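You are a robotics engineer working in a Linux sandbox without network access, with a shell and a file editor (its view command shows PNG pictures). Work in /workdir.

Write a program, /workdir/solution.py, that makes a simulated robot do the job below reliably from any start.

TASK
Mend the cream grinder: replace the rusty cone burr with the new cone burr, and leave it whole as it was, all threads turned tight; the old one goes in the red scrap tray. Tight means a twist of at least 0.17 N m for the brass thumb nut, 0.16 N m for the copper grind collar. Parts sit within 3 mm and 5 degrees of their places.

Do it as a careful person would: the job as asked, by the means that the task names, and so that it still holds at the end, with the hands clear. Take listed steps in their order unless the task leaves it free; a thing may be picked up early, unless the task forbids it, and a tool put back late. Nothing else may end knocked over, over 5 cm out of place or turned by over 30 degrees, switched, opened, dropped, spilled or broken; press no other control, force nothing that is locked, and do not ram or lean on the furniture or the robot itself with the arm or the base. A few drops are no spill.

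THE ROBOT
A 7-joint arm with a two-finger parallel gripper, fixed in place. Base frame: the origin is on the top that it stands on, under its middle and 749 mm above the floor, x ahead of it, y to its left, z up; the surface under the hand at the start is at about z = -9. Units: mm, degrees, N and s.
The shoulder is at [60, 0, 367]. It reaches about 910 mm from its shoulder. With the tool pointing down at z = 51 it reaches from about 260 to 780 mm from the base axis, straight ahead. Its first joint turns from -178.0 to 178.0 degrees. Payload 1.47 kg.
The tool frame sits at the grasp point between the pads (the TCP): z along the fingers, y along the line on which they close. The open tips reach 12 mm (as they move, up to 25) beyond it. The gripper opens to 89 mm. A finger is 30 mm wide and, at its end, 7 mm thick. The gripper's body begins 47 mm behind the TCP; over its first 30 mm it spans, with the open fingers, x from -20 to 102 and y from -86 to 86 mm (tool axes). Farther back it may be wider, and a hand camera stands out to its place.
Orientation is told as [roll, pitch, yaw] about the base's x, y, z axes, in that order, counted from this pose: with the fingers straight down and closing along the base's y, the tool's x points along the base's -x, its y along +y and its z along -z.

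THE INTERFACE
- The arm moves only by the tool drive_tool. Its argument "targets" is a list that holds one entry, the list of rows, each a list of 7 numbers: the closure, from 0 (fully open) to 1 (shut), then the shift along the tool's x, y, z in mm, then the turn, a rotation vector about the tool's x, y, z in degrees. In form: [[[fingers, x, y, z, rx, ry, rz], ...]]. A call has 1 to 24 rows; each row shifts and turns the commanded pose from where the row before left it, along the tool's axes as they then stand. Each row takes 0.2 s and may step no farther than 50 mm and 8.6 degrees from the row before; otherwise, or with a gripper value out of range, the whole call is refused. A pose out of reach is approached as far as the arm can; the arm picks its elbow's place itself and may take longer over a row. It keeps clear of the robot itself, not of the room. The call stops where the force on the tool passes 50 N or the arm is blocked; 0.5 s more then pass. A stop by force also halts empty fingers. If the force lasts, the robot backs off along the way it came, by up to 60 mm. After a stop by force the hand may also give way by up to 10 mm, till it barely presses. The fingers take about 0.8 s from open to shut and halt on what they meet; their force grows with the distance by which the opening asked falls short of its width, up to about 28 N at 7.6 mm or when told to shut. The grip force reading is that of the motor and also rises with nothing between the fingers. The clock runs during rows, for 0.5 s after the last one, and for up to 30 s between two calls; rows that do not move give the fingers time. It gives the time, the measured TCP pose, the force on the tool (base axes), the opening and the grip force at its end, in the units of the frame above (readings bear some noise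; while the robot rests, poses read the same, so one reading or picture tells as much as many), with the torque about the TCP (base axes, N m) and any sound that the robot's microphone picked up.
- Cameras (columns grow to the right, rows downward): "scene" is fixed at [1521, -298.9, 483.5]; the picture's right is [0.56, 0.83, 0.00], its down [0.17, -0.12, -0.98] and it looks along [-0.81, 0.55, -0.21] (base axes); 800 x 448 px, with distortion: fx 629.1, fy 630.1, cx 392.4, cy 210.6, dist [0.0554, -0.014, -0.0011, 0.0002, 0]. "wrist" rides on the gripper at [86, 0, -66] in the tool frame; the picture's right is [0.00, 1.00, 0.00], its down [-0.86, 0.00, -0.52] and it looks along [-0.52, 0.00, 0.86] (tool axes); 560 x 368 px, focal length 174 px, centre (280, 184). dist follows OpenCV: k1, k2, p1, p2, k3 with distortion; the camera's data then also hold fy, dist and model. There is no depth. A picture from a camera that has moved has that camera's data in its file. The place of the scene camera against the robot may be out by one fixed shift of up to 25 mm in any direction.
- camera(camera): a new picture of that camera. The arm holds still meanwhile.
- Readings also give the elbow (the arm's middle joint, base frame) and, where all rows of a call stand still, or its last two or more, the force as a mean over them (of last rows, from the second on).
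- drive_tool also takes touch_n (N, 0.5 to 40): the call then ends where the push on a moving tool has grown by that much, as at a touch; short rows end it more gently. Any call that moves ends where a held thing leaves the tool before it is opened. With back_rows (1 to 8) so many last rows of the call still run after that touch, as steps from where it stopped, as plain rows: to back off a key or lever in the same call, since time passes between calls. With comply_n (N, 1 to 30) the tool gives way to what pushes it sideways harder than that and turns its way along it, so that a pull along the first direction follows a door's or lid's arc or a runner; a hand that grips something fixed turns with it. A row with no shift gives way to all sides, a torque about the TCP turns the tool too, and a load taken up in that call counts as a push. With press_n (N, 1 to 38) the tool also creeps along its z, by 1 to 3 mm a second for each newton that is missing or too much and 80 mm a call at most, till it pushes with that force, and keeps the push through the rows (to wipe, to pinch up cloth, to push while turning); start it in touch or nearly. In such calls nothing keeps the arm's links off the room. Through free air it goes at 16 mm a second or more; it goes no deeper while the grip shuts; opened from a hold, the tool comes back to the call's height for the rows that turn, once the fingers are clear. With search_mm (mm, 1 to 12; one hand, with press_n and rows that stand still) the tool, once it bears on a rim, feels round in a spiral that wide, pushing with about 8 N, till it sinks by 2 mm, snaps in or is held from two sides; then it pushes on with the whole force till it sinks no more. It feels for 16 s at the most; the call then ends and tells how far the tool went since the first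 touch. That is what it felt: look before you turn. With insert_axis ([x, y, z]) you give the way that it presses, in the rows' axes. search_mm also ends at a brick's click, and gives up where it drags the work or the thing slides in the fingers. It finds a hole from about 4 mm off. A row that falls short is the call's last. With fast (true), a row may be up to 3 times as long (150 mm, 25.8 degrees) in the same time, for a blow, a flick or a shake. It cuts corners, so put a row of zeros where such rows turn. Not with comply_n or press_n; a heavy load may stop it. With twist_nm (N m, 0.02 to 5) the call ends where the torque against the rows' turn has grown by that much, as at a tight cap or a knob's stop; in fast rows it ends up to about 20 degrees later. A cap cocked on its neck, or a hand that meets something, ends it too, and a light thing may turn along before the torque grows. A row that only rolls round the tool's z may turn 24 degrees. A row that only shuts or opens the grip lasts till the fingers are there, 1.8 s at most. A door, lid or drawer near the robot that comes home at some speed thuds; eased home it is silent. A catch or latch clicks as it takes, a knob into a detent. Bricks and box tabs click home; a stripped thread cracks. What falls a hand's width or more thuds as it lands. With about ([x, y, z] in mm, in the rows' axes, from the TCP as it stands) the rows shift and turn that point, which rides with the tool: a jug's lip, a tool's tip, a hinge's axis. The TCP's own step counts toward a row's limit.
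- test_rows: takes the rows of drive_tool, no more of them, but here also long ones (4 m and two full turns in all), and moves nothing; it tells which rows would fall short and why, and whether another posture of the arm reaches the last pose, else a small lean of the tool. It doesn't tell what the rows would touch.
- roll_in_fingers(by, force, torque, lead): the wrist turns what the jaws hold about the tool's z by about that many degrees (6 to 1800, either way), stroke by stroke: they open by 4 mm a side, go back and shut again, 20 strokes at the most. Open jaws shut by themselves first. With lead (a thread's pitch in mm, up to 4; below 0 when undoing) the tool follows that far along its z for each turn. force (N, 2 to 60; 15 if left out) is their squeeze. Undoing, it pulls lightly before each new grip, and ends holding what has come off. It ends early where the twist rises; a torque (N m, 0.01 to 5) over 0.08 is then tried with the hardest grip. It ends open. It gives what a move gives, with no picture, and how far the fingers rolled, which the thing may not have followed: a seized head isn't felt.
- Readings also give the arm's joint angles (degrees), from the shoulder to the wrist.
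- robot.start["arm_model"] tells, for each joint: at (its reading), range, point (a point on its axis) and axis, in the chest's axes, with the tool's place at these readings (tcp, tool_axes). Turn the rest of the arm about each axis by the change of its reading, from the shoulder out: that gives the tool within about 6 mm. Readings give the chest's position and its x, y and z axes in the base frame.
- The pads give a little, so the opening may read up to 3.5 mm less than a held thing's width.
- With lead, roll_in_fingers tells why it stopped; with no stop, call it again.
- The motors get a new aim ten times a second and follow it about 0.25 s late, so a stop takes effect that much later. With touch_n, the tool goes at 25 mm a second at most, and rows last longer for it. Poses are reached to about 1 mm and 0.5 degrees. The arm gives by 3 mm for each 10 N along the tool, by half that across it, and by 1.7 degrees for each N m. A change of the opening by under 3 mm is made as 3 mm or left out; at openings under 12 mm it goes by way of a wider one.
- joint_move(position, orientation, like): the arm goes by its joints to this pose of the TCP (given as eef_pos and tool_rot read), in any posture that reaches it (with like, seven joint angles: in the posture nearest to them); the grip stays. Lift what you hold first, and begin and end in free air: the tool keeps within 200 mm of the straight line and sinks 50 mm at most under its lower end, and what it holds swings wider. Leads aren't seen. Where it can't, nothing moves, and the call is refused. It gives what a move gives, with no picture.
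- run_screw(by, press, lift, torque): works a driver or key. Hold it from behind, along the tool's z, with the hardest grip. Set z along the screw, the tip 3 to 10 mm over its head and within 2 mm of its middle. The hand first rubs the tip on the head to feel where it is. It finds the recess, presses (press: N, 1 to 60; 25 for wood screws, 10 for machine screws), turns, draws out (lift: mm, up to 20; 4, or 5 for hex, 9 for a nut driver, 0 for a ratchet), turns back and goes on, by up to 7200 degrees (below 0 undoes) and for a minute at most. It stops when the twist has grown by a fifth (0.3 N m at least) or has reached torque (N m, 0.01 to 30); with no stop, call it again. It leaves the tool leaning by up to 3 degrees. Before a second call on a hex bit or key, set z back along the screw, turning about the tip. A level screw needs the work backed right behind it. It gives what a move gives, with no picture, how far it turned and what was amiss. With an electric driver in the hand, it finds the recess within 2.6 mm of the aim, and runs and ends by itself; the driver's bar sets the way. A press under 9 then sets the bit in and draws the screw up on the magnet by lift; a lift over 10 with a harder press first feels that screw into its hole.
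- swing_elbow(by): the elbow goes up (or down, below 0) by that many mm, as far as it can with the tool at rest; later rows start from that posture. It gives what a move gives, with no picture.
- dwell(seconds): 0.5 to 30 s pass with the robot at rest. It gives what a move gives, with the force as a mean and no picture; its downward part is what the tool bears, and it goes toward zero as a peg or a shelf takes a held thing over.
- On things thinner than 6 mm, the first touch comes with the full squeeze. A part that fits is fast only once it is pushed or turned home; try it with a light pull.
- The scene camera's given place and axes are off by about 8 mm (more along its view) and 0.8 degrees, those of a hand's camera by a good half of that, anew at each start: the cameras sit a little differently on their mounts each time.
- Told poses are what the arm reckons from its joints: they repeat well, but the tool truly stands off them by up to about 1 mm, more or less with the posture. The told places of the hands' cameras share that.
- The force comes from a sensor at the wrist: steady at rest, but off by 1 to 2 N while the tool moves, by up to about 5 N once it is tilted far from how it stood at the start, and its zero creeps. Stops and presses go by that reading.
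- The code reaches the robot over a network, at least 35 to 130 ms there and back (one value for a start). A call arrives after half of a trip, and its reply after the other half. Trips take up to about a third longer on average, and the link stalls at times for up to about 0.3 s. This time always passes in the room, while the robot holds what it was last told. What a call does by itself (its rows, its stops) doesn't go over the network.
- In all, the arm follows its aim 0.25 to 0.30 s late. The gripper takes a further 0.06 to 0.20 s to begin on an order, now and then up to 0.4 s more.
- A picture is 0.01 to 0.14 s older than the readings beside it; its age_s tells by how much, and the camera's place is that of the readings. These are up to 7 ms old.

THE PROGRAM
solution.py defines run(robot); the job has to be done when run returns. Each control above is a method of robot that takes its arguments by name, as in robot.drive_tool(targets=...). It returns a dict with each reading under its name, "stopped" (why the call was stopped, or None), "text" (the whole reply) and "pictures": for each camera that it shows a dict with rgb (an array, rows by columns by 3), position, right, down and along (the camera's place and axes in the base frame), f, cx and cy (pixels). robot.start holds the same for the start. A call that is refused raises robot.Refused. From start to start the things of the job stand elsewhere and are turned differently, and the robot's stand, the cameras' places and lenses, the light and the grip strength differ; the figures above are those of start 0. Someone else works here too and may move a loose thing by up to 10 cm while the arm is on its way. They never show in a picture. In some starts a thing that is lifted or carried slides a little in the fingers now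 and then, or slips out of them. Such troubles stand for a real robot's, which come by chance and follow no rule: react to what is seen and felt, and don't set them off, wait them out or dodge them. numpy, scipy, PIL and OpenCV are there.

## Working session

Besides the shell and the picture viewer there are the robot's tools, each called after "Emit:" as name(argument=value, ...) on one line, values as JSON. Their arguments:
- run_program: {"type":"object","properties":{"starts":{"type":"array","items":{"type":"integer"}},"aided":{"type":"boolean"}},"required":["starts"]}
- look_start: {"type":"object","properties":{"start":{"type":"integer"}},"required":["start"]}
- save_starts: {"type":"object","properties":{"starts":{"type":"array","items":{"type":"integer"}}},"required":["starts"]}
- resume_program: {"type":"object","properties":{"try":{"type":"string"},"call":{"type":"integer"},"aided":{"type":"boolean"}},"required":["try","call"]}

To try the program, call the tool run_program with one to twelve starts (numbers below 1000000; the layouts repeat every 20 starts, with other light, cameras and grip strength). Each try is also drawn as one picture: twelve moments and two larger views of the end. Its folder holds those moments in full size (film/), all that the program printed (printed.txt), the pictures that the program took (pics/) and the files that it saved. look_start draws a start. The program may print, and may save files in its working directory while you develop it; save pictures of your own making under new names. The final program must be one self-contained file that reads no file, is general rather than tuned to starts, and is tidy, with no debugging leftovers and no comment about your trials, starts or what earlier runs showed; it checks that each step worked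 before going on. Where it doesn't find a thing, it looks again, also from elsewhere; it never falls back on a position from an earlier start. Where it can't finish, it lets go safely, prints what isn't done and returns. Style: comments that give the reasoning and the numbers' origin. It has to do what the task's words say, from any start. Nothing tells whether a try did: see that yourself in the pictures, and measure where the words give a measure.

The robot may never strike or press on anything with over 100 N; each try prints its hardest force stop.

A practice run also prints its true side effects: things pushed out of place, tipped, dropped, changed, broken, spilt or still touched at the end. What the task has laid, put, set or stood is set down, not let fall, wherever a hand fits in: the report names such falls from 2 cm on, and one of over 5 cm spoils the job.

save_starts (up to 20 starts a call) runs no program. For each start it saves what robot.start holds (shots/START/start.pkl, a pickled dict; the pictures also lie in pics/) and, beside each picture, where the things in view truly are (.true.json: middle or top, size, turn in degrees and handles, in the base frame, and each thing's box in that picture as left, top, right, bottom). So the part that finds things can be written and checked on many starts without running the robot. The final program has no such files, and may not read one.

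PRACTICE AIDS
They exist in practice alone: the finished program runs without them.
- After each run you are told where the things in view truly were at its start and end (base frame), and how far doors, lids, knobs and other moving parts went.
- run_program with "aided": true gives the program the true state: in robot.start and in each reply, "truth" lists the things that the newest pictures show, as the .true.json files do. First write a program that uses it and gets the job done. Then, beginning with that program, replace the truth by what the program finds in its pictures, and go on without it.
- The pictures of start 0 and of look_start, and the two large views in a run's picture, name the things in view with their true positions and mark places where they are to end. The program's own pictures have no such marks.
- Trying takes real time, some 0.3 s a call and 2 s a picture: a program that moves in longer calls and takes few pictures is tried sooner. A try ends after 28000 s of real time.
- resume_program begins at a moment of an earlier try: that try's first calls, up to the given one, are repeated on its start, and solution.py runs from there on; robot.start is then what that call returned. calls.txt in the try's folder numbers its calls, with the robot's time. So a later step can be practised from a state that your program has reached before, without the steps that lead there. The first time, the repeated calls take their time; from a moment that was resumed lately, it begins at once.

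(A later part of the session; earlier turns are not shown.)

```bash
cd /workdir/dev; cat src/60_job.py; cat trace.py; cat data.py; cat build.sh
```

```text
# ---------------------------------------------------------------- the repair

WIND = 140.0  # how far the hand rolls to either side in a screwing stroke


class Mender(Handler):
    """Takes the grinder apart, swaps the burr and puts it together again."""

    def __init__(self, robot):
        super().__init__(robot)
        self.slots = 0.0  # the direction of the neck's two slots, against the grinder's yaw
        self.idle_twist = 0.0  # what the torque sensor reads with the fingers open

    def slot_heading(self):
        outward = azimuth(self.bench.axis)
        return outward + wrap(self.bench.yaw + self.slots - outward, 180)

    def heading_for(self, part, turning):
        """The hand's heading at the grinder: wound up for a thread, along the slots for the ring."""
        return self.slot_heading() if part is RING else azimuth(self.bench.axis) + turning * WIND * bool(part.pitch)

    def over_grinder(self, part):
        """Go above the topmost part, wherever the grinder now is."""
        bench = self.bench
        for _ in range(3):
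            if not self.hover(part, bench.seat(part), bench.stack_top(), [self.heading_for(part, -1)]):
                raise OutOfReach("the grinder cannot be reached")
            view = self.look()
            if self.sight_grinder(view):
                return view
            self.follow_grinder()
        raise Trouble("the grinder is not as it was left")

    def regrip(self, part, wound, rise):
        """Let go of a threaded part that stands `rise` over its seat, roll the hand back and grip again."""
        arm, pose = self.arm, Pose.upright(self.bench.seat(part).at(rise))
        goal = self.grip_point(part, pose)
        self.held, self.bench.fitted[part] = None, rise
        arm.fingers(part.width + 12)
        arm.roll(wound - arm.wound, sink=arm.aim[2] - goal[2])
        if level_distance(goal, arm.aim) > 0.9 or angle_between(arm.aim_axes[:, 2], -UP) > 0.7:
            arm.move(goal, hand(azimuth(goal) - wound))
        self.idle_twist = arm.twist
        self.shut_on(part, pose)

    def comes_away(self):
        """A light pull, which tells a part that is loose from one that its thread holds."""
        free = self.arm.move(self.arm.aim + 6 * UP, pace=1, touch_n=4)
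        self.check_hold()
        return free

    def unscrew(self, part):
        arm, rise = self.arm, self.bench.fitted[part]
        for _ in range(14):
            wound = arm.wound
            arm.roll(-WIND - wound, part.pitch)
            rise = min(rise + part.pitch * (wound - arm.wound) / 360, part.thread)
            if self.comes_away():
                return
            self.regrip(part, WIND, rise)
        self.let_go(part.width + 24)
        raise Trouble(f"the {part.name} does not come off")

    def take_fitted(self, part):
        bench = self.bench
        view = self.over_grinder(part)
        tabs = self.tab_bearing(view, bench.seat(part)) if part is RING else None
        if tabs is not None:
            self.slots = wrap(tabs - bench.yaw, 180)
        self.grip(part, Pose.upright(bench.seat(part).at(bench.fitted[part])))
        if part.pitch:
            self.unscrew(part)
        return True

    def take(self, part):
        """End with the part in the fingers, held from above and clear of everything."""
        for _ in range(5):
            if self.held is part:
                return
            self.make_handy(part)
            if self.take_fitted(part) if part in self.bench.fitted else self.take_loose(part):
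                self.lift_clear()
        raise Trouble(f"the {part.name} cannot be got hold of")

    def take_off(self, part):
        if part in self.bench.lost:
            self.make_handy(part)
        if part not in self.bench.loose or level_distance(self.bench.loose[part].foot, self.bench.axis) < 110:
            self.take(part)
            self.park()

    def in_tray(self, part):
        origin, yaw = self.bench.panels["tray"]
        if part not in self.bench.loose:
            return False
        middle = (self.bench.loose[part].at(part.shape.height / 2) - origin) @ rot(UP * yaw)
        return bool((abs(middle[:2]) < np.array(TRAY_SIZE) / 2 - 10).all())

    def sight_tray(self):
        """See where the tray is now, first from short of its last place and then from further off."""
        bench = self.bench
        origin = bench.panels["tray"][0]
        view = self.look_at(origin - 70 * compass(azimuth(origin)), 170, 0)
        if not (view and bench.find_panel("tray", [view])):
            del bench.panels["tray"]
            bench.views = []
            bench.take_in(self.look_round(origin, 300))
            self.find_panels()

    def scrap(self, part):
        """Stand the old burr in the middle of the tray."""
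        bench = self.bench
        if part in bench.lost:
            self.find(part)
        if self.in_tray(part):
            return
        self.take(part)
        self.sight_tray()
        planner, hull = self.planner(), hand_points(part.width + 34)
        middle = bench.panels["tray"][0] + TRAY_FLOOR * UP
        for p, axes in self.placings(part, self.in_hand, middle, leeway=part.steady):
            if planner.allows(p, axes, hull) and planner.allows(p + 45 * UP, axes, hull):
                self.set_down(p, axes)
                self.examine(part, bench.loose[part].at(part.shape.height / 2))
                if not self.in_tray(part):
                    raise Trouble(f"the {part.name} is not in the tray")
                return
        raise OutOfReach("the scrap tray cannot be reached")

    def check_scrap(self, part):
        """See that the old burr is still in the tray, and put it back if it is not."""
        self.sight_tray()
        if part in self.bench.loose:
            self.examine(part, self.bench.loose[part].at(part.shape.height / 2))
        self.scrap(part)

    def sight_held(self, view):
        """How far the part has slid along the fingers, as the picture shows it."""
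        arm, part, pose = self.arm, self.held, self.held_pose()
        _, closing, along = arm.axes.T
        if part.squash:
            view = view.squashed(pose.foot, closing, (arm.opening + 1) / part.width)
        slides = np.arange(-12, 22, 0.25)
        scores = part.shape.agreement(pose, [view], slides[:, None] * along, blur=0.7)
        self.last_held = scores.max()
        return slides[scores.argmax()] if scores.max() > 0.7 * PART_SCORE else 0.0

    def allow_for_slide(self, slide):
        if abs(slide) > 1.4:  # less than that is within the camera's error
            self.in_hand = Pose(self.in_hand.foot + slide * UP, self.in_hand.axis)

    def offer(self, part):
        """Bring the held part over its seat. The TCP's place when the part is home."""
        arm, bench = self.arm, self.bench
        for _ in range(3):
            heading = self.heading_for(part, 1)
            axes = hand(heading)
            above = at_height(bench.axis, bench.stack_top() + 25 + self.in_hand.foot[2])
            # Short of the axis, one picture shows both the seat and the part in the fingers.
            if not self.travel([(above - (part.shape.radius + 25) * axes[:, 0], axes)], margin=0):
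                raise OutOfReach("the grinder cannot be reached")
            view = self.look()
            self.allow_for_slide(self.sight_held(view))
            tabs = self.tab_bearing(view, self.held_pose()) if part is RING else None
            if not self.sight_grinder(view):
                self.follow_grinder()
                continue
            if tabs is not None:
                axes = hand(heading + wrap(self.slot_heading() - tabs, 180))
            home = bench.seat(part).foot - axes @ self.in_hand.foot
            arm.move(at_height(home, max(arm.aim[2], bench.stack_top() + 20 + self.in_hand.foot[2])), axes, pace=20)
            self.check_hold()
            return home
        raise Trouble("the grinder is not as it was left")

    def coax(self, part, attempt):
        """Help a part that has stopped short: by a light push, and after that by feeling round."""
        arm, still = self.arm, [np.zeros(6)] * 3
        if attempt:
            arm.drive(still, press_n=7, search_mm=3)
        elif part is RING:  # rocking lets its tabs find the slots
            arm.drive(still + [np.r_[np.zeros(5), turn] for turn in [1.0] * 4 + [-1.0] * 8 + [1.0] * 4], press_n=4)
        else:
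            arm.drive(still, press_n=5)
        self.lower(arm.aim - 45 * UP, 45)
        self.check_hold()

    def insert(self, part):
        """Lower the held part onto its seat, or onto the start of its thread."""
        bench = self.bench
        home = self.offer(part)
        rest = bench.seat(part).foot[2] + part.thread
        self.lower(home - 9 * UP, bench.stack_top() - bench.seat(part).foot[2] + 14)
        if abs(self.held_pose().foot[2] - rest) < 1.4:
            return
        self.check_hold()
        for attempt in range(3):
            self.allow_for_slide(self.sight_held(self.look()))
            if self.held_pose().foot[2] - rest < 2.2:  # whatever it can catch on is at least 3 mm higher
                return
            if attempt < 2:
                self.coax(part, attempt)
        # It may sit askew in the fingers by now, so it is stood down to be taken afresh.
        self.lift_clear()
        self.park()
        raise Trouble(f"the {part.name} does not go into its place")

    def run_down(self, part):
        """Turn a part down its thread until the twist begins to rise."""
        arm, turned, caught = self.arm, 0.0, False
        for _ in range(14):
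            if not caught:
                arm.move(arm.aim - 1.2 * UP)  # about 3 N, so that the thread takes
            wound = arm.wound
            arm.roll(WIND - wound, part.pitch, pace=12, twist_nm=0.08)
            turned += arm.wound - wound
            rise = max(part.thread - part.pitch * turned / 360, 0)
            if "torque" in (arm.stopped or ""):
                return rise
            caught = caught or not self.comes_away()
            if not caught:
                turned, rise = 0.0, part.thread
                self.lower(arm.aim - 12 * UP, 12)
            self.regrip(part, -WIND, rise)
        return None

    def tighten(self, part):
        """Turn by small steps, reading the twist at rest, to well over what is asked.

        A stop by twist is no use here: the hand springs back after it and would undo the thread.
        """
        arm, best = self.arm, 0.0
        for _ in range(3):
            self.regrip(part, -30, 0)
            for _ in range(24):
                arm.roll(3, part.pitch, rest=1)
                twist = arm.twist - self.idle_twist
                # A weak grip slides round before the full twist, and then its best has to do.
                if twist > 1.6 * part.tight or best > 1.2 * part.tight and twist > best - 0.015 and twist <= best:
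                    return True
                best = max(best, twist)
        return False

    def sits_right(self, part, views):
        """Whether the pictures show the part level and down on its seat."""
        bench = self.bench
        bench.forget(part)
        seat, below = bench.seat(part), [bench.stack()]
        shifts = np.arange(-2, 12, 0.7)[:, None] * UP
        pose = Pose.upright(seat.foot + shifts[part.shape.agreement(seat, views, shifts, 0.7, below).argmax()])
        pose = part.shape.refine(pose, views, [0.5 * EX, 0.5 * EY, 2 * UP], [EX, EY], below)
        score = part.shape.agreement(pose, views, around=below)[0]
        bench.fitted[part] = 0.0
        self.last_seat = (score, pose.foot - seat.foot, pose.tilt)
        return score > PART_SCORE and np.linalg.norm(pose.foot - seat.foot) < 2.5 and pose.tilt < 4

    def fit(self, part):
        arm, bench = self.arm, self.bench
        self.make_handy(part)
        if part in bench.fitted and not part.pitch:  # it has been found in its place
            return
        self.take(part)
        self.insert(part)
        bench.fitted[part] = part.thread
        left = self.run_down(part) if part.pitch else 0
        # A thread that binds with half of it still to go is crossed, and must not be forced.
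        fast = not part.pitch or left is not None and left < part.thread / 2 and self.tighten(part)
        self.let_go(min(part.width + 24, FULL_OPENING), bench.stack_top() + 40 - arm.p[2])
        if not fast:
            raise Trouble(f"the {part.name} does not screw down")
        view = self.look()
        self.sight_grinder(view)
        top = at_height(bench.axis, bench.stack_top())
        if not (self.sits_right(part, [view]) or self.sits_right(part, self.look_round(top, 50))):
            bench.lose(part, top)
            raise Trouble(f"the {part.name} does not sit right")

    def persist(self, step, *part):
        """Do a step, and when it goes wrong, go at it again from how things then are."""
        for tries_left in reversed(range(4)):
            try:
                return step(*part)
            except Trouble as trouble:
                if not tries_left:
                    raise
                print(f"Trying again: {trouble}.")
                if part and part[0] in self.bench.loose and not self.held:
                    self.bench.lose(part[0], self.bench.loose[part[0]].foot)

    def fetch(self, part):
        """Find the spare and stand it in easy reach."""
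        if self.held:
            self.park()
        if part not in self.bench.lost and part not in self.bench.loose:
            self.bench.lose(part, self.bench.panels.get("card", [self.bench.axis])[0])
        self.make_handy(part)

    def withdraw(self):
        """Put down whatever is in the fingers, and lift the hand clear."""
        arm = self.arm
        if self.held:
            try:
                self.park()
            except Trouble:
                if self.held:  # whatever is under it will have to do
                    self.lower(at_height(arm.aim, self.bench.z), 40)
                    self.let_go(FULL_OPENING)
        if self.bench:
            self.travel([(at_height(self.bench.axis, self.OVERHEAD), hand(azimuth(self.bench.axis)))])

    def mend(self):
        """Work through the repair as far as it goes. What is left undone, in words."""
        steps = [("find the grinder and the scrap tray", self.survey),
                 ("find the {}", self.fetch, NEW),  # before anything is taken apart
                 *[("take off the {}", self.take_off, part) for part in reversed(COVERING)],
                 ("put the {} in the scrap tray", self.scrap, RUSTY),
                 *[("fit the {}", self.fit, part) for part in (NEW, *COVERING)],
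                 ("see that the {} is still in the tray", self.check_scrap, RUSTY)]
        try:
            while steps:
                self.persist(*steps[0][1:])
                del steps[0]
        except Trouble as trouble:
            print(f"Giving up: {trouble}.")
        undone = [words.format(*(each.name for each in part)) for words, _, *part in steps]
        try:
            self.persist(self.withdraw)
        except Trouble:
            undone.append("lift the hand clear")
        return undone


def run(robot):
    undone = Mender(robot).mend()
    print(f"Not done: {'; '.join(undone)}." if undone else "The grinder is mended.")


# ======== development harness (not part of the final program) ========
import pickle as _pk, time as _time, inspect as _insp, functools as _ft, traceback as _tb
_L = open('log.txt', 'w'); _S = dict(depth=0, n=0, calls=0, truth={}, job=None)
def _f(x):
    if isinstance(x, Part): return x.name.split()[-1] if x not in (NEW, RUSTY, RING) else x.name.split()[0]
    if isinstance(x, Pose): return f'P({_f(x.foot)} t{x.tilt:.1f}@{bearing(x.axis):.0f})'
    if isinstance(x, View): return f"V{x.picture.get('n', 0)}"
    if isinstance(x, Shape): return 'S'
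    if isinstance(x, np.ndarray):
        if x.shape == (3, 3): h, l = heading_and_lean(x); return f'H({h:.1f} l{l[0]:.1f},{l[1]:.1f})'
        return '[' + ' '.join(f'{v:.1f}' for v in x) + ']' if x.ndim == 1 and len(x) < 9 else f'A{x.shape}'
    if isinstance(x, (float, np.floating)): return f'{x:.2f}'
    if isinstance(x, (list, tuple)): return '(' + ', '.join(_f(v) for v in x[:4]) + (f' ..{len(x)}' if len(x) > 4 else '') + ')'
    if callable(x): return getattr(x, '__name__', 'fn')
    return str(x)
def log(*a): print(' ' * _S['depth'] + ' '.join(_f(x) for x in a), file=_L, flush=True)
def _wrap(cls, name, quiet):
    fn = getattr(cls, name)
    @_ft.wraps(fn)
    def w(self, *a, **k):
        if isinstance(self, Lookout): _S['job'] = self
        if not quiet: log('>' + name, *a)
        _S['depth'] += 1; t = _time.process_time()
        try: r = fn(self, *a, **k)
        except Exception as e:
            _S['depth'] -= 1
            if not getattr(e, 'logged', 0): log('!!' + name, repr(e)); e.logged = 1
            raise
        _S['depth'] -= 1; t = _time.process_time() - t
        if name in ('sight_held', 'shut_on'): log('=' + name, self.in_hand, r, self.last_held if r is not None else self.arm.squeeze)
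        elif name == 'sight_grinder': log('=' + name, r, self.bench.axis, self.bench.yaw)
        elif name == 'sits_right': log('=sits_right', r, *self.last_seat)
        elif name == 'survey': log('=survey', self.mount, self.bench.axis, self.bench.yaw, *[(k, *v) for k, v in self.bench.panels.items()])
        elif quiet: log('=' + name, *a[:quiet - 1], '->', r, f'{t:.0f}s' if t > 2 else '')
        return r
    setattr(cls, name, w)
for _c in (Lookout, Handler, Mender):
    for _n, _v in list(vars(_c).items()):
        if _insp.isfunction(_v) and _n not in ('__init__', 'look', 'hull', 'planner', 'check_hold', 'travel', 'grip_point', 'placings', 'grasps', 'slot_heading', 'heading_for', 'held_pose', 'shifts', 'plan_shift', 'is_handy', 'take_fitted', 'look_at', 'look_round', 'persist', 'mend', 'hover', 'take', 'lower', 'let_go', 'lift_clear', 'allow_for_slide', 'follow'):
            _wrap(_c, _n, {'fit_upright': 1, 'resting_places': 2, 'spot_lid': 1, 'tab_bearing': 1, 'plan_shift': 1, 'sight_held': 1, 'sight_grinder': 1, 'shut_on': 1, 'comes_away': 1, 'sits_right': 2, 'in_tray': 1}.get(_n, 0))
_wrap(Bench, 'find_panel', 2)
class _Proxy:
    def __init__(s, r): s.r = r; s.start = r.start; s.Refused = r.Refused; s.note(r.start); _pk.dump(r.start, open('start.pkl', 'wb'))
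    def note(s, o):
        for t in o.get('truth', []):
            if 'centre' in t: _S['truth'][t['name']] = t
    def __getattr__(s, name):
        def call(**k):
            o = getattr(s.r, name)(**k); s.note(o); _S['calls'] += 1; j = _S['job']
            if name == 'camera':
                P = o['pictures'][k['camera']]; _S['n'] += 1; P['n'] = _S['n']
                tag = [f.function for f in _insp.stack()[1:] if f.function not in ('w', 'look', 'call', 'look_at', 'look_round', '<listcomp>', '<genexpr>')][0]
                b = j.bench
                _pk.dump(dict(P, p=j.arm.p, R=j.arm.axes, opening=j.arm.opening, truth=dict(_S['truth']), mount=j.mount, held=j.held and j.held.name, in_hand=j.held and (j.in_hand.foot, j.in_hand.axis),
                              bench=b and dict(axis=b.axis, yaw=b.yaw, grey=b.grey, fitted={x.name: v for x, v in b.fitted.items()}, lost={x.name: v for x, v in b.lost.items()}, loose={x.name: (v.foot, v.axis) for x, v in b.loose.items()}, panels=dict(b.panels))), open(f"p{_S['n']:03d}_{tag}.pkl", 'wb'))
                log(f"#{_S['calls']} pic {_S['n']} {tag}")
            elif 'eef_pos' in o:
                R = Rotation.from_euler('xyz', o['tool_rot'], degrees=True).as_matrix() @ FINGERS_DOWN; rows = np.array(k.get('targets', [[[0] * 7]])[0], float)
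                st = (o['stopped'] or '').replace('stopped in ', '').split(';')[0].replace('the force on the tool changed by as much as was asked', 'touch').replace('the torque grew by the amount asked', 'twist')
                extra = [l for l in o['text'].split('\n') if any(w in l for w in ('sound', 'hear', 'click', 'crack', 'thud', 'first touch', 'short'))]
                t = j and j.held and _S['truth'].get(j.held.name)
                log(f"#{_S['calls']} t{o['clock']:.0f} {len(rows)}r d{_f(rows[:, 1:4].sum(0))} rz{rows[:, 6].sum():.0f}", *[f'{a}={_f(v)}' for a, v in k.items() if a not in ('targets', 'like', 'position', 'orientation')], '|', np.array(o['eef_pos']), R,
                    'F', np.array(o.get('mean force', o['ft_force'])), f"T{o['torque'][2]:.2f} o{o['opening']:.1f}", st, *extra, f"true{t['centre']} tilt{t['tilt']}" if t else '', f"yaw{t['yaw']:.0f}" if t and j.held.pitch else '', 'q' + str([int(v) for v in o['joint angles']]) if abs(o['joint angles'][2]) > 70 or 'short' in st else '')
            return o
        return call
_run = run
def run(robot):
    try: _run(_Proxy(robot))
    except Exception: log(_tb.format_exc()); raise
import glob,pickle,types,numpy as np,cv2
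from PIL import Image
import core
def rundir(i):
    return sorted(glob.glob(f'/workdir/runs/0[01][019]_start{i}'))[-1]
def load(f): return pickle.load(open(f,'rb'))
def pics(i,tag): return [load(f) for f in sorted(glob.glob(rundir(i)+f'/p*_{tag}.pkl'))]
def view(P,mount=np.zeros(6)):
    return core.View(P,mount,types.SimpleNamespace(p=np.array(P['p']),axes=P['R'],opening=P['opening']))
def crop(v,c,half,zoom,pts=(),label='',mask=False):
    c=np.rint(v.project(np.array(c,float))).astype(int); im=v.rgb*(0.6+0.4*v.open[...,None]) if mask else v.rgb
    im=np.pad(im.astype(np.uint8),((400,400),(400,400),(0,0))); c=np.clip(c,-200,[760,560])
    im=im[c[1]+400-half:c[1]+400+half,c[0]+400-half:c[0]+400+half]
    im=cv2.resize(im,None,fx=zoom,fy=zoom,interpolation=cv2.INTER_CUBIC)
    for P,col in zip(pts,[(0,255,0),(255,0,255),(0,128,255),(255,255,0)]):
        for u in (v.project(P)-c+half+0.5)*zoom-0.5: cv2.circle(im,tuple(np.rint(u).astype(int).tolist()),0 if zoom<5 else 1,col,-1)
    if label: cv2.putText(im,label,(3,14),0,0.45,(0,0,0),3); cv2.putText(im,label,(3,14),0,0.45,(255,255,0),1)
    return im
def grid(ims,c,out='/workdir/v/s.png'):
    ims=list(ims)
    while len(ims)%c: ims.append(ims[0]*0)
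    Image.fromarray(np.vstack([np.hstack(ims[i:i+c]) for i in range(0,len(ims),c)])).save(out)
np.set_printoptions(precision=2,suppress=True,linewidth=200)
PARTS={p.name:p for p in (core.LID,core.BELLOWS,core.HOPPER,core.COLLAR,core.RING,core.NUT,core.RUSTY,core.NEW)}
def rp(run,pat): return [load(f) for f in sorted(glob.glob(sorted(glob.glob(f'/workdir/runs/*{run}'))[-1]+f'/p{pat}.pkl'))]
def pn(run,n): return rp(run,f'{n:03d}_*')[0]
def V(P): return view(P,P['mount'])
def bench_of(P):
    b=core.Bench.__new__(core.Bench); B=P['bench']; b.axis=B['axis']; b.z=b.axis[2]; b.yaw=B['yaw']; b.grey=B['grey']; b.fitted={PARTS[n]:(B['fitted'][n] if isinstance(B['fitted'],dict) else 0.) for n in B['fitted']}; b.lost={PARTS[n]:v for n,v in B.get('lost',{}).items()}
    b.loose={PARTS[n]:core.Pose(*v) for n,v in B['loose'].items()}; b.panels=B['panels']; return b
def held_of(P): return PARTS[P['held']],core.Pose(*P['in_hand']).carried_by(P['p'],P['R'])
def job_at(run,n):
    """A Mender in the state of picture n of a run."""
    d=sorted(glob.glob(f'/workdir/runs/*{run}'))[-1]; P=pn(run,n); j=core.Mender(types.SimpleNamespace(start=load(d+'/start.pkl'))); j.mount=P['mount']
    S=rp(run,'*turn_overhead')[-3:]+rp(run,'*survey'); b=bench_of(P); j.bench=core.Bench([view(Q,j.mount) for Q in S],b.axis)
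    for k in ('fitted','loose','panels','yaw','lost'): setattr(j.bench,k,getattr(b,k))
    put(j,P['p'],P['R']); j.arm.opening=P['opening']
    if P['held']: j.held=PARTS[P['held']]; j.in_hand=core.Pose(*P['in_hand'])
    return j
def put(j,p,R): a=j.arm; a.p=a.aim=p; a.axes=a.aim_axes=R; a.q=a.chain.elbow_up(p,R)
def hmap(j,half=140):
    H=j.bench.heights(); c=((j.bench.axis[:2]+1200)/4).astype(int)
    return cv2.applyColorMap(np.sqrt(np.clip(H.top-j.bench.z,0,255)*255).astype(np.uint8)[c[1]-half:c[1]+half,c[0]-half:c[0]+half],cv2.COLORMAP_JET)[::-1,:,::-1]
#!/bin/bash
# core.py = all sources; solution.py = all sources + optional extra files
cd /workdir/dev && cat src/[0-9]*.py > core.py
if [ "$1" != "core" ]; then cat core.py "$@" > ../solution.py; fi
```

View /workdir/start0/pics/000_scene.png

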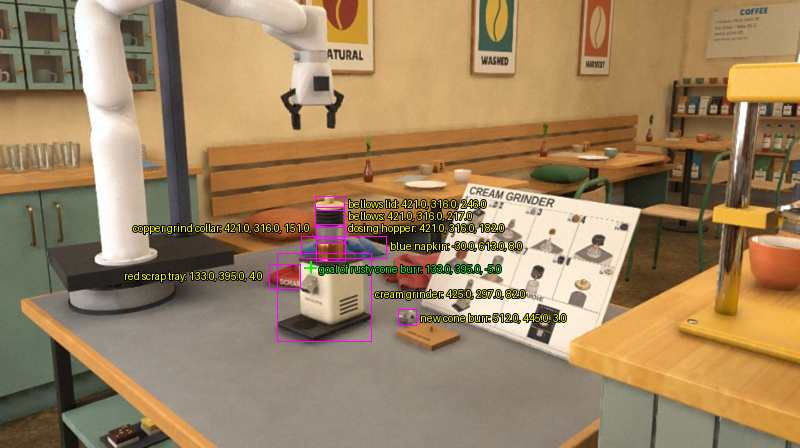

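```bash
cd /workdir/dev; cat x_bel.py; cat ed.py; cat lg.py; ls; ls ../runs | tail -30; ls ../v
```

```text
def run(robot):
    rng=np.random.default_rng(6); T={'thud':False}; L=open('log.txt','w')
    class P:
        start=robot.start; Refused=robot.Refused
        def drive_tool(s,**k):
            o=robot.drive_tool(**k); T.update({x['name']:x for x in o.get('truth',[]) if 'centre' in x}); b,h=T['bellows'],T['dosing hopper']
            T['thud']|='thud' in o['text'] or h['tilt']>9 or b['tilt']>12 or level_distance(b['centre'],h['centre'])>4
            print(o['clock'],o['eef_pos'],o['ft_force'],o['opening'],o['gripper_force'],b['centre'],b['tilt'],b['yaw'],h['centre'],h['tilt'],h['yaw'],(o['stopped'] or '')[11:34],file=L,flush=True); return o
    R=P(); arm=Arm(R); ax=np.array([183.4,498,0]); z=-3.8+203+21.9
    h=compass(azimuth(ax)); axes=hand(azimuth(ax))@rot(EY*50); assert axes[:,2]@h>0.7
    g=ax+(168-3.9+32)*UP-19.3*h; arm.set_opening(82); arm.move(g+130*UP); arm.move(g+130*UP,axes,rest=1); arm.settle(); robot.camera(camera='wrist')
    arm.move(g+30*UP,pace=10); robot.camera(camera='wrist')
    for i in range(100):
        arm.move(g+np.r_[rng.normal(0,0.3,2),0],pace=5,touch_n=5); arm.fingers(0)
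        if i==0: robot.camera(camera='wrist'); robot.camera(camera='scene')
        if T['thud']: print('burst at grip',i); return
        arm.move(g+30*UP,pace=10); arm.settle()
        if i==0: robot.camera(camera='wrist')
        arm.through([(g+60*UP+rng.normal(0,40,3)*[1,1,0.2],rot(UP*rng.normal(0,10))@axes),(g+15*UP,axes)],pace=20,rest=1); arm.settle()
        if T['thud']: print('burst at lift',i); return
        arm.move(g-3*UP+at_height(arm.aim-arm.p,0),pace=1.6,touch_n=3)
        if T['dosing hopper']['centre'][2]>187.5: print('caught',i,end='; ')
        if T['thud']: print('burst at approach',i); return
        arm.fingers(82); arm.settle()
        if T['thud']: print('burst at release',i); return
    print('all safe')
import glob
def sub(old,new,count=1):
    hits=[f for f in sorted(glob.glob('/workdir/dev/src/*.py')) if old in open(f).read()]
    assert len(hits)==1 and open(hits[0]).read().count(old)==count,(hits,old[:70])
    s=open(hits[0]).read(); open(hits[0],'w').write(s.replace(old,new))
def span(a,b,new):
    """Replace from the text a up to (not including) the text b (None: end of file)."""
    hits=[f for f in sorted(glob.glob('/workdir/dev/src/*.py')) if a in open(f).read()]
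    assert len(hits)==1 and open(hits[0]).read().count(a)==1,(hits,a)
    s=open(hits[0]).read(); i=s.index(a); j=s.index(b,i+1) if b else len(s)
    open(hits[0],'w').write(s[:i]+new+s[j:])
#!/usr/bin/env python3
# compact log viewer: lg.py run from_regex [to_regex] [-n nth] [-q]
import sys,re,glob
a=sys.argv[1:]; nth=1; q='-q' in a
if q: a.remove('-q')
if '-n' in a: k=a.index('-n'); nth=int(a[k+1]); del a[k:k+2]
L=open(sorted(glob.glob(f'/workdir/runs/*{a[0]}'))[-1]+'/log.txt').read().split('\n')
i=[k for k,l in enumerate(L) if re.search(a[1],l)][nth-1 if nth>0 else nth]
for k in range(i,len(L)):
    l=L[k]
    if k>i and len(a)>2 and (a[2].isdigit() and k-i>int(a[2]) or not a[2].isdigit() and re.search(a[2],l)): break
    if q and re.match(r'\s*#\d+ t',l) and not re.search('row|hear|sound',l): continue
    if re.search('>regrip|>make_handy',l): continue
    l=re.sub(r'-0\.0+\b','0',l.strip()).replace('.0 ',' ').replace('.0]',']').replace('.00','').replace(' t0.0@0','').replace('touch_n','tn').replace(' rz0','').replace(' rz-0','').replace('.0,',',').replace('1r d[0 0 0] ','')
    l=re.sub(r' l-?0(\.[0-3])?,-?0(\.[0-3])?\)',')',l); l=re.sub(r'=fit_upright S P\([^)]*\)','=fit',l); l=re.sub(r' \d+r d',' d',l)
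    print(l[:230])
base.py
build.sh
burrset.py
core.py
ctx.sh
data.py
e1.py
e2.py
e3.py
e4.py
e5.py
e6.py
e7.py
ed.py
lg.py
mounts.pkl
shapes0.py
sheet.py
src
src_v1
src_v2
t_8.py
t_burr.py
t_cal.py
t_dbg.py
t_find.py
t_find2.py
t_held.py
t_held2.py
t_leaf.py
t_leaf2.py
t_lid.py
t_mos.py
t_neck.py
t_plan.py
t_plate.py
t_rim.py
t_scan.py
t_scan2.py
t_slides.py
t_st.py
t_stand.py
t_tab.py
trace.py
util.py
x_bel.py
x_bel2.py
x_burr.py
x_extra.py
x_rel.py
x_test.py
016_start12
016_start14
016_start17
016_start19
016_start4
016_start8
017_start4
018_start13
018_start14
018_start15
018_start16
018_start17
018_start18
018_start4
018_start8
019_start14
020_start14
021_start14
022_start14
023_start14
024_start14
025_start14
026_start14
027_start13
028_start13
029_start13
030_start13
031_start13
032_start13
033_start13
h0.png
h10.png
s.png
scenes0.png
scenes10.png
wrists.png
x.png
y.png
z.png
```

```bash
cd /workdir/dev; cat t_slides.py; ./build.sh core; python3 t_slides.py 2>&1 | tail -50
```

```text
import re,glob,numpy as np,sys
for f in sorted(glob.glob(f'/workdir/runs/{sys.argv[1]}_start*/log.txt')):
    prev=None; step=''
    for l in open(f):
        if l.startswith('>'): step=l.strip()
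        m=re.search(r'#(\d+) t\d+ .*\| \[(.*?)\] H\((\S+) l(\S+),(\S+)\).* o(\S+) (.*)true\[(.*?)\] tilt(\d+)',l)
        if 'shut_on' in l: prev=None
        if not m: continue
        p=np.array(m[2].split(),float); t=np.array(m[8].split(','),float); h=np.radians(float(m[3])); d=t-p
        d=np.array([d[0]*np.cos(h)+d[1]*np.sin(h),-d[0]*np.sin(h)+d[1]*np.cos(h),d[2],int(m[9])]); lean=np.hypot(float(m[4]),float(m[5]))
        if prev is not None and lean<3 and plean<3 and (np.hypot(*(d-prev)[:2])>3.2 or abs(d-prev)[2]>1.9 or abs(d-prev)[3]>2): print(f.split('/')[3],step,'#'+m[1],np.round(d-prev,1),'o',m[6],m[7][:50],'touch_n' in l and 'TN' or '')
        prev=d; plean=lean
Traceback (most recent call last):
  File "/workdir/dev/t_slides.py", line 2, in <module>
    for f in sorted(glob.glob(f'/workdir/runs/{sys.argv[1]}_start*/log.txt')):
                                               ~~~~~~~~^^^
IndexError: list index out of range
```

```bash
cd /workdir/dev; python3 t_slides.py '01[2-8]' 2>&1 | grep -v TN | cut -c1-130 | tail -70
```

```text
012_start16 >take_off ring #137 [-0.6 -0.6 -2.7  0. ] o 43.2   
012_start16 >fit ring #332 [-0.4 -0.7  2.8  0. ] o 42.9  the tool went since the first touch: [-0.3, 0.6,  
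012_start3 >take_off bellows #55 [ 0.1  0.1 -5.   0. ] o 39.6   
012_start3 >take_off nut #195 [-41.9   0.  -27.2   0. ] o 0.0 row 3: the held thing left the tool  
012_start3 >fit bellows #439 [ 0.8 -1.  -3.1  0. ] o 39.6   
014_start1 >fit lid #416 [-1.   0.5 -6.   1. ] o 17.5   
014_start3 >fit new #209 [-1.2  0.9  0.6 -3. ] o r is held from two sides the tool went since the fir 
014_start4 >take_off nut #172 [  -1.8    1.3 -156.6    0. ] o 0.0 row 18: the held thing left the tool heard: thud  
014_start6 >fit nut #237 [ 0.4 -0.1  0.5  6. ] o 22.0   
014_start6 >fit nut #241 [ 0.7  0.3 -0.2 -7. ] o 22.0   
014_start7 >take_off collar #108 [-109.   -89.3 -104.2    0. ] o 0.0 row 20: the held thing left the tool heard: thud  
014_start7 >fit new #245 [-0.8 -0.2  0.3  3. ] o 20.7   
014_start7 >fit new #248 [ 0.4 -0.5  0.6 -4. ] o r is held from two sides the tool went since the fir 
016_start11 >fit collar #363 [-1.4  0.7 -5.4  0. ] o 58.1   
016_start12 >take_off collar #126 [ 0.3  0.6 -2.7  1. ] o 58.1   
016_start12 >fit ring #335 [ -13.7  -12.4 -150.4    0. ] o 0.0 row 4: the held thing left the tool heard: thud  
016_start14 >take_off collar #142 [-157.2  226.4 -102.   117. ] o 0.0 row 18: the held thing left the tool heard: thud  
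016_start4 >take_off collar #115 [ -0.9   0.8 -46.4   0. ] o 0.0 row 5: the held thing left the tool  
018_start13 >fit nut #220 [-0.9  0.   0.4 -5. ] o 22.0  the tool went since the first touch: [0.1, -0.1,  
018_start14 >fit bellows #442 [-1.   0.   1.6  3. ] o 54.0   
018_start14 >fit bellows #445 [-1.1  0.1  9.9 -8. ] o r is held from two sides the tool went since the fir 
018_start16 >fit ring #291 [ 0.1  1.1 -5.1  0. ] o 0.0 row 1: the held thing left the tool  
018_start17 >take_off lid #69 [-0.3  0.2 -6.3  0. ] o 17.6   
018_start18 >take_off lid #54 [  -3.4    1.8 -100.1    0. ] o 0.0 row 20: the held thing left the tool heard: thud  
018_start18 >take_off nut #184 [-266.4  -70.7 -199.2   29. ] o 0.0 row 7: the held thing left the tool heard: thud  
```

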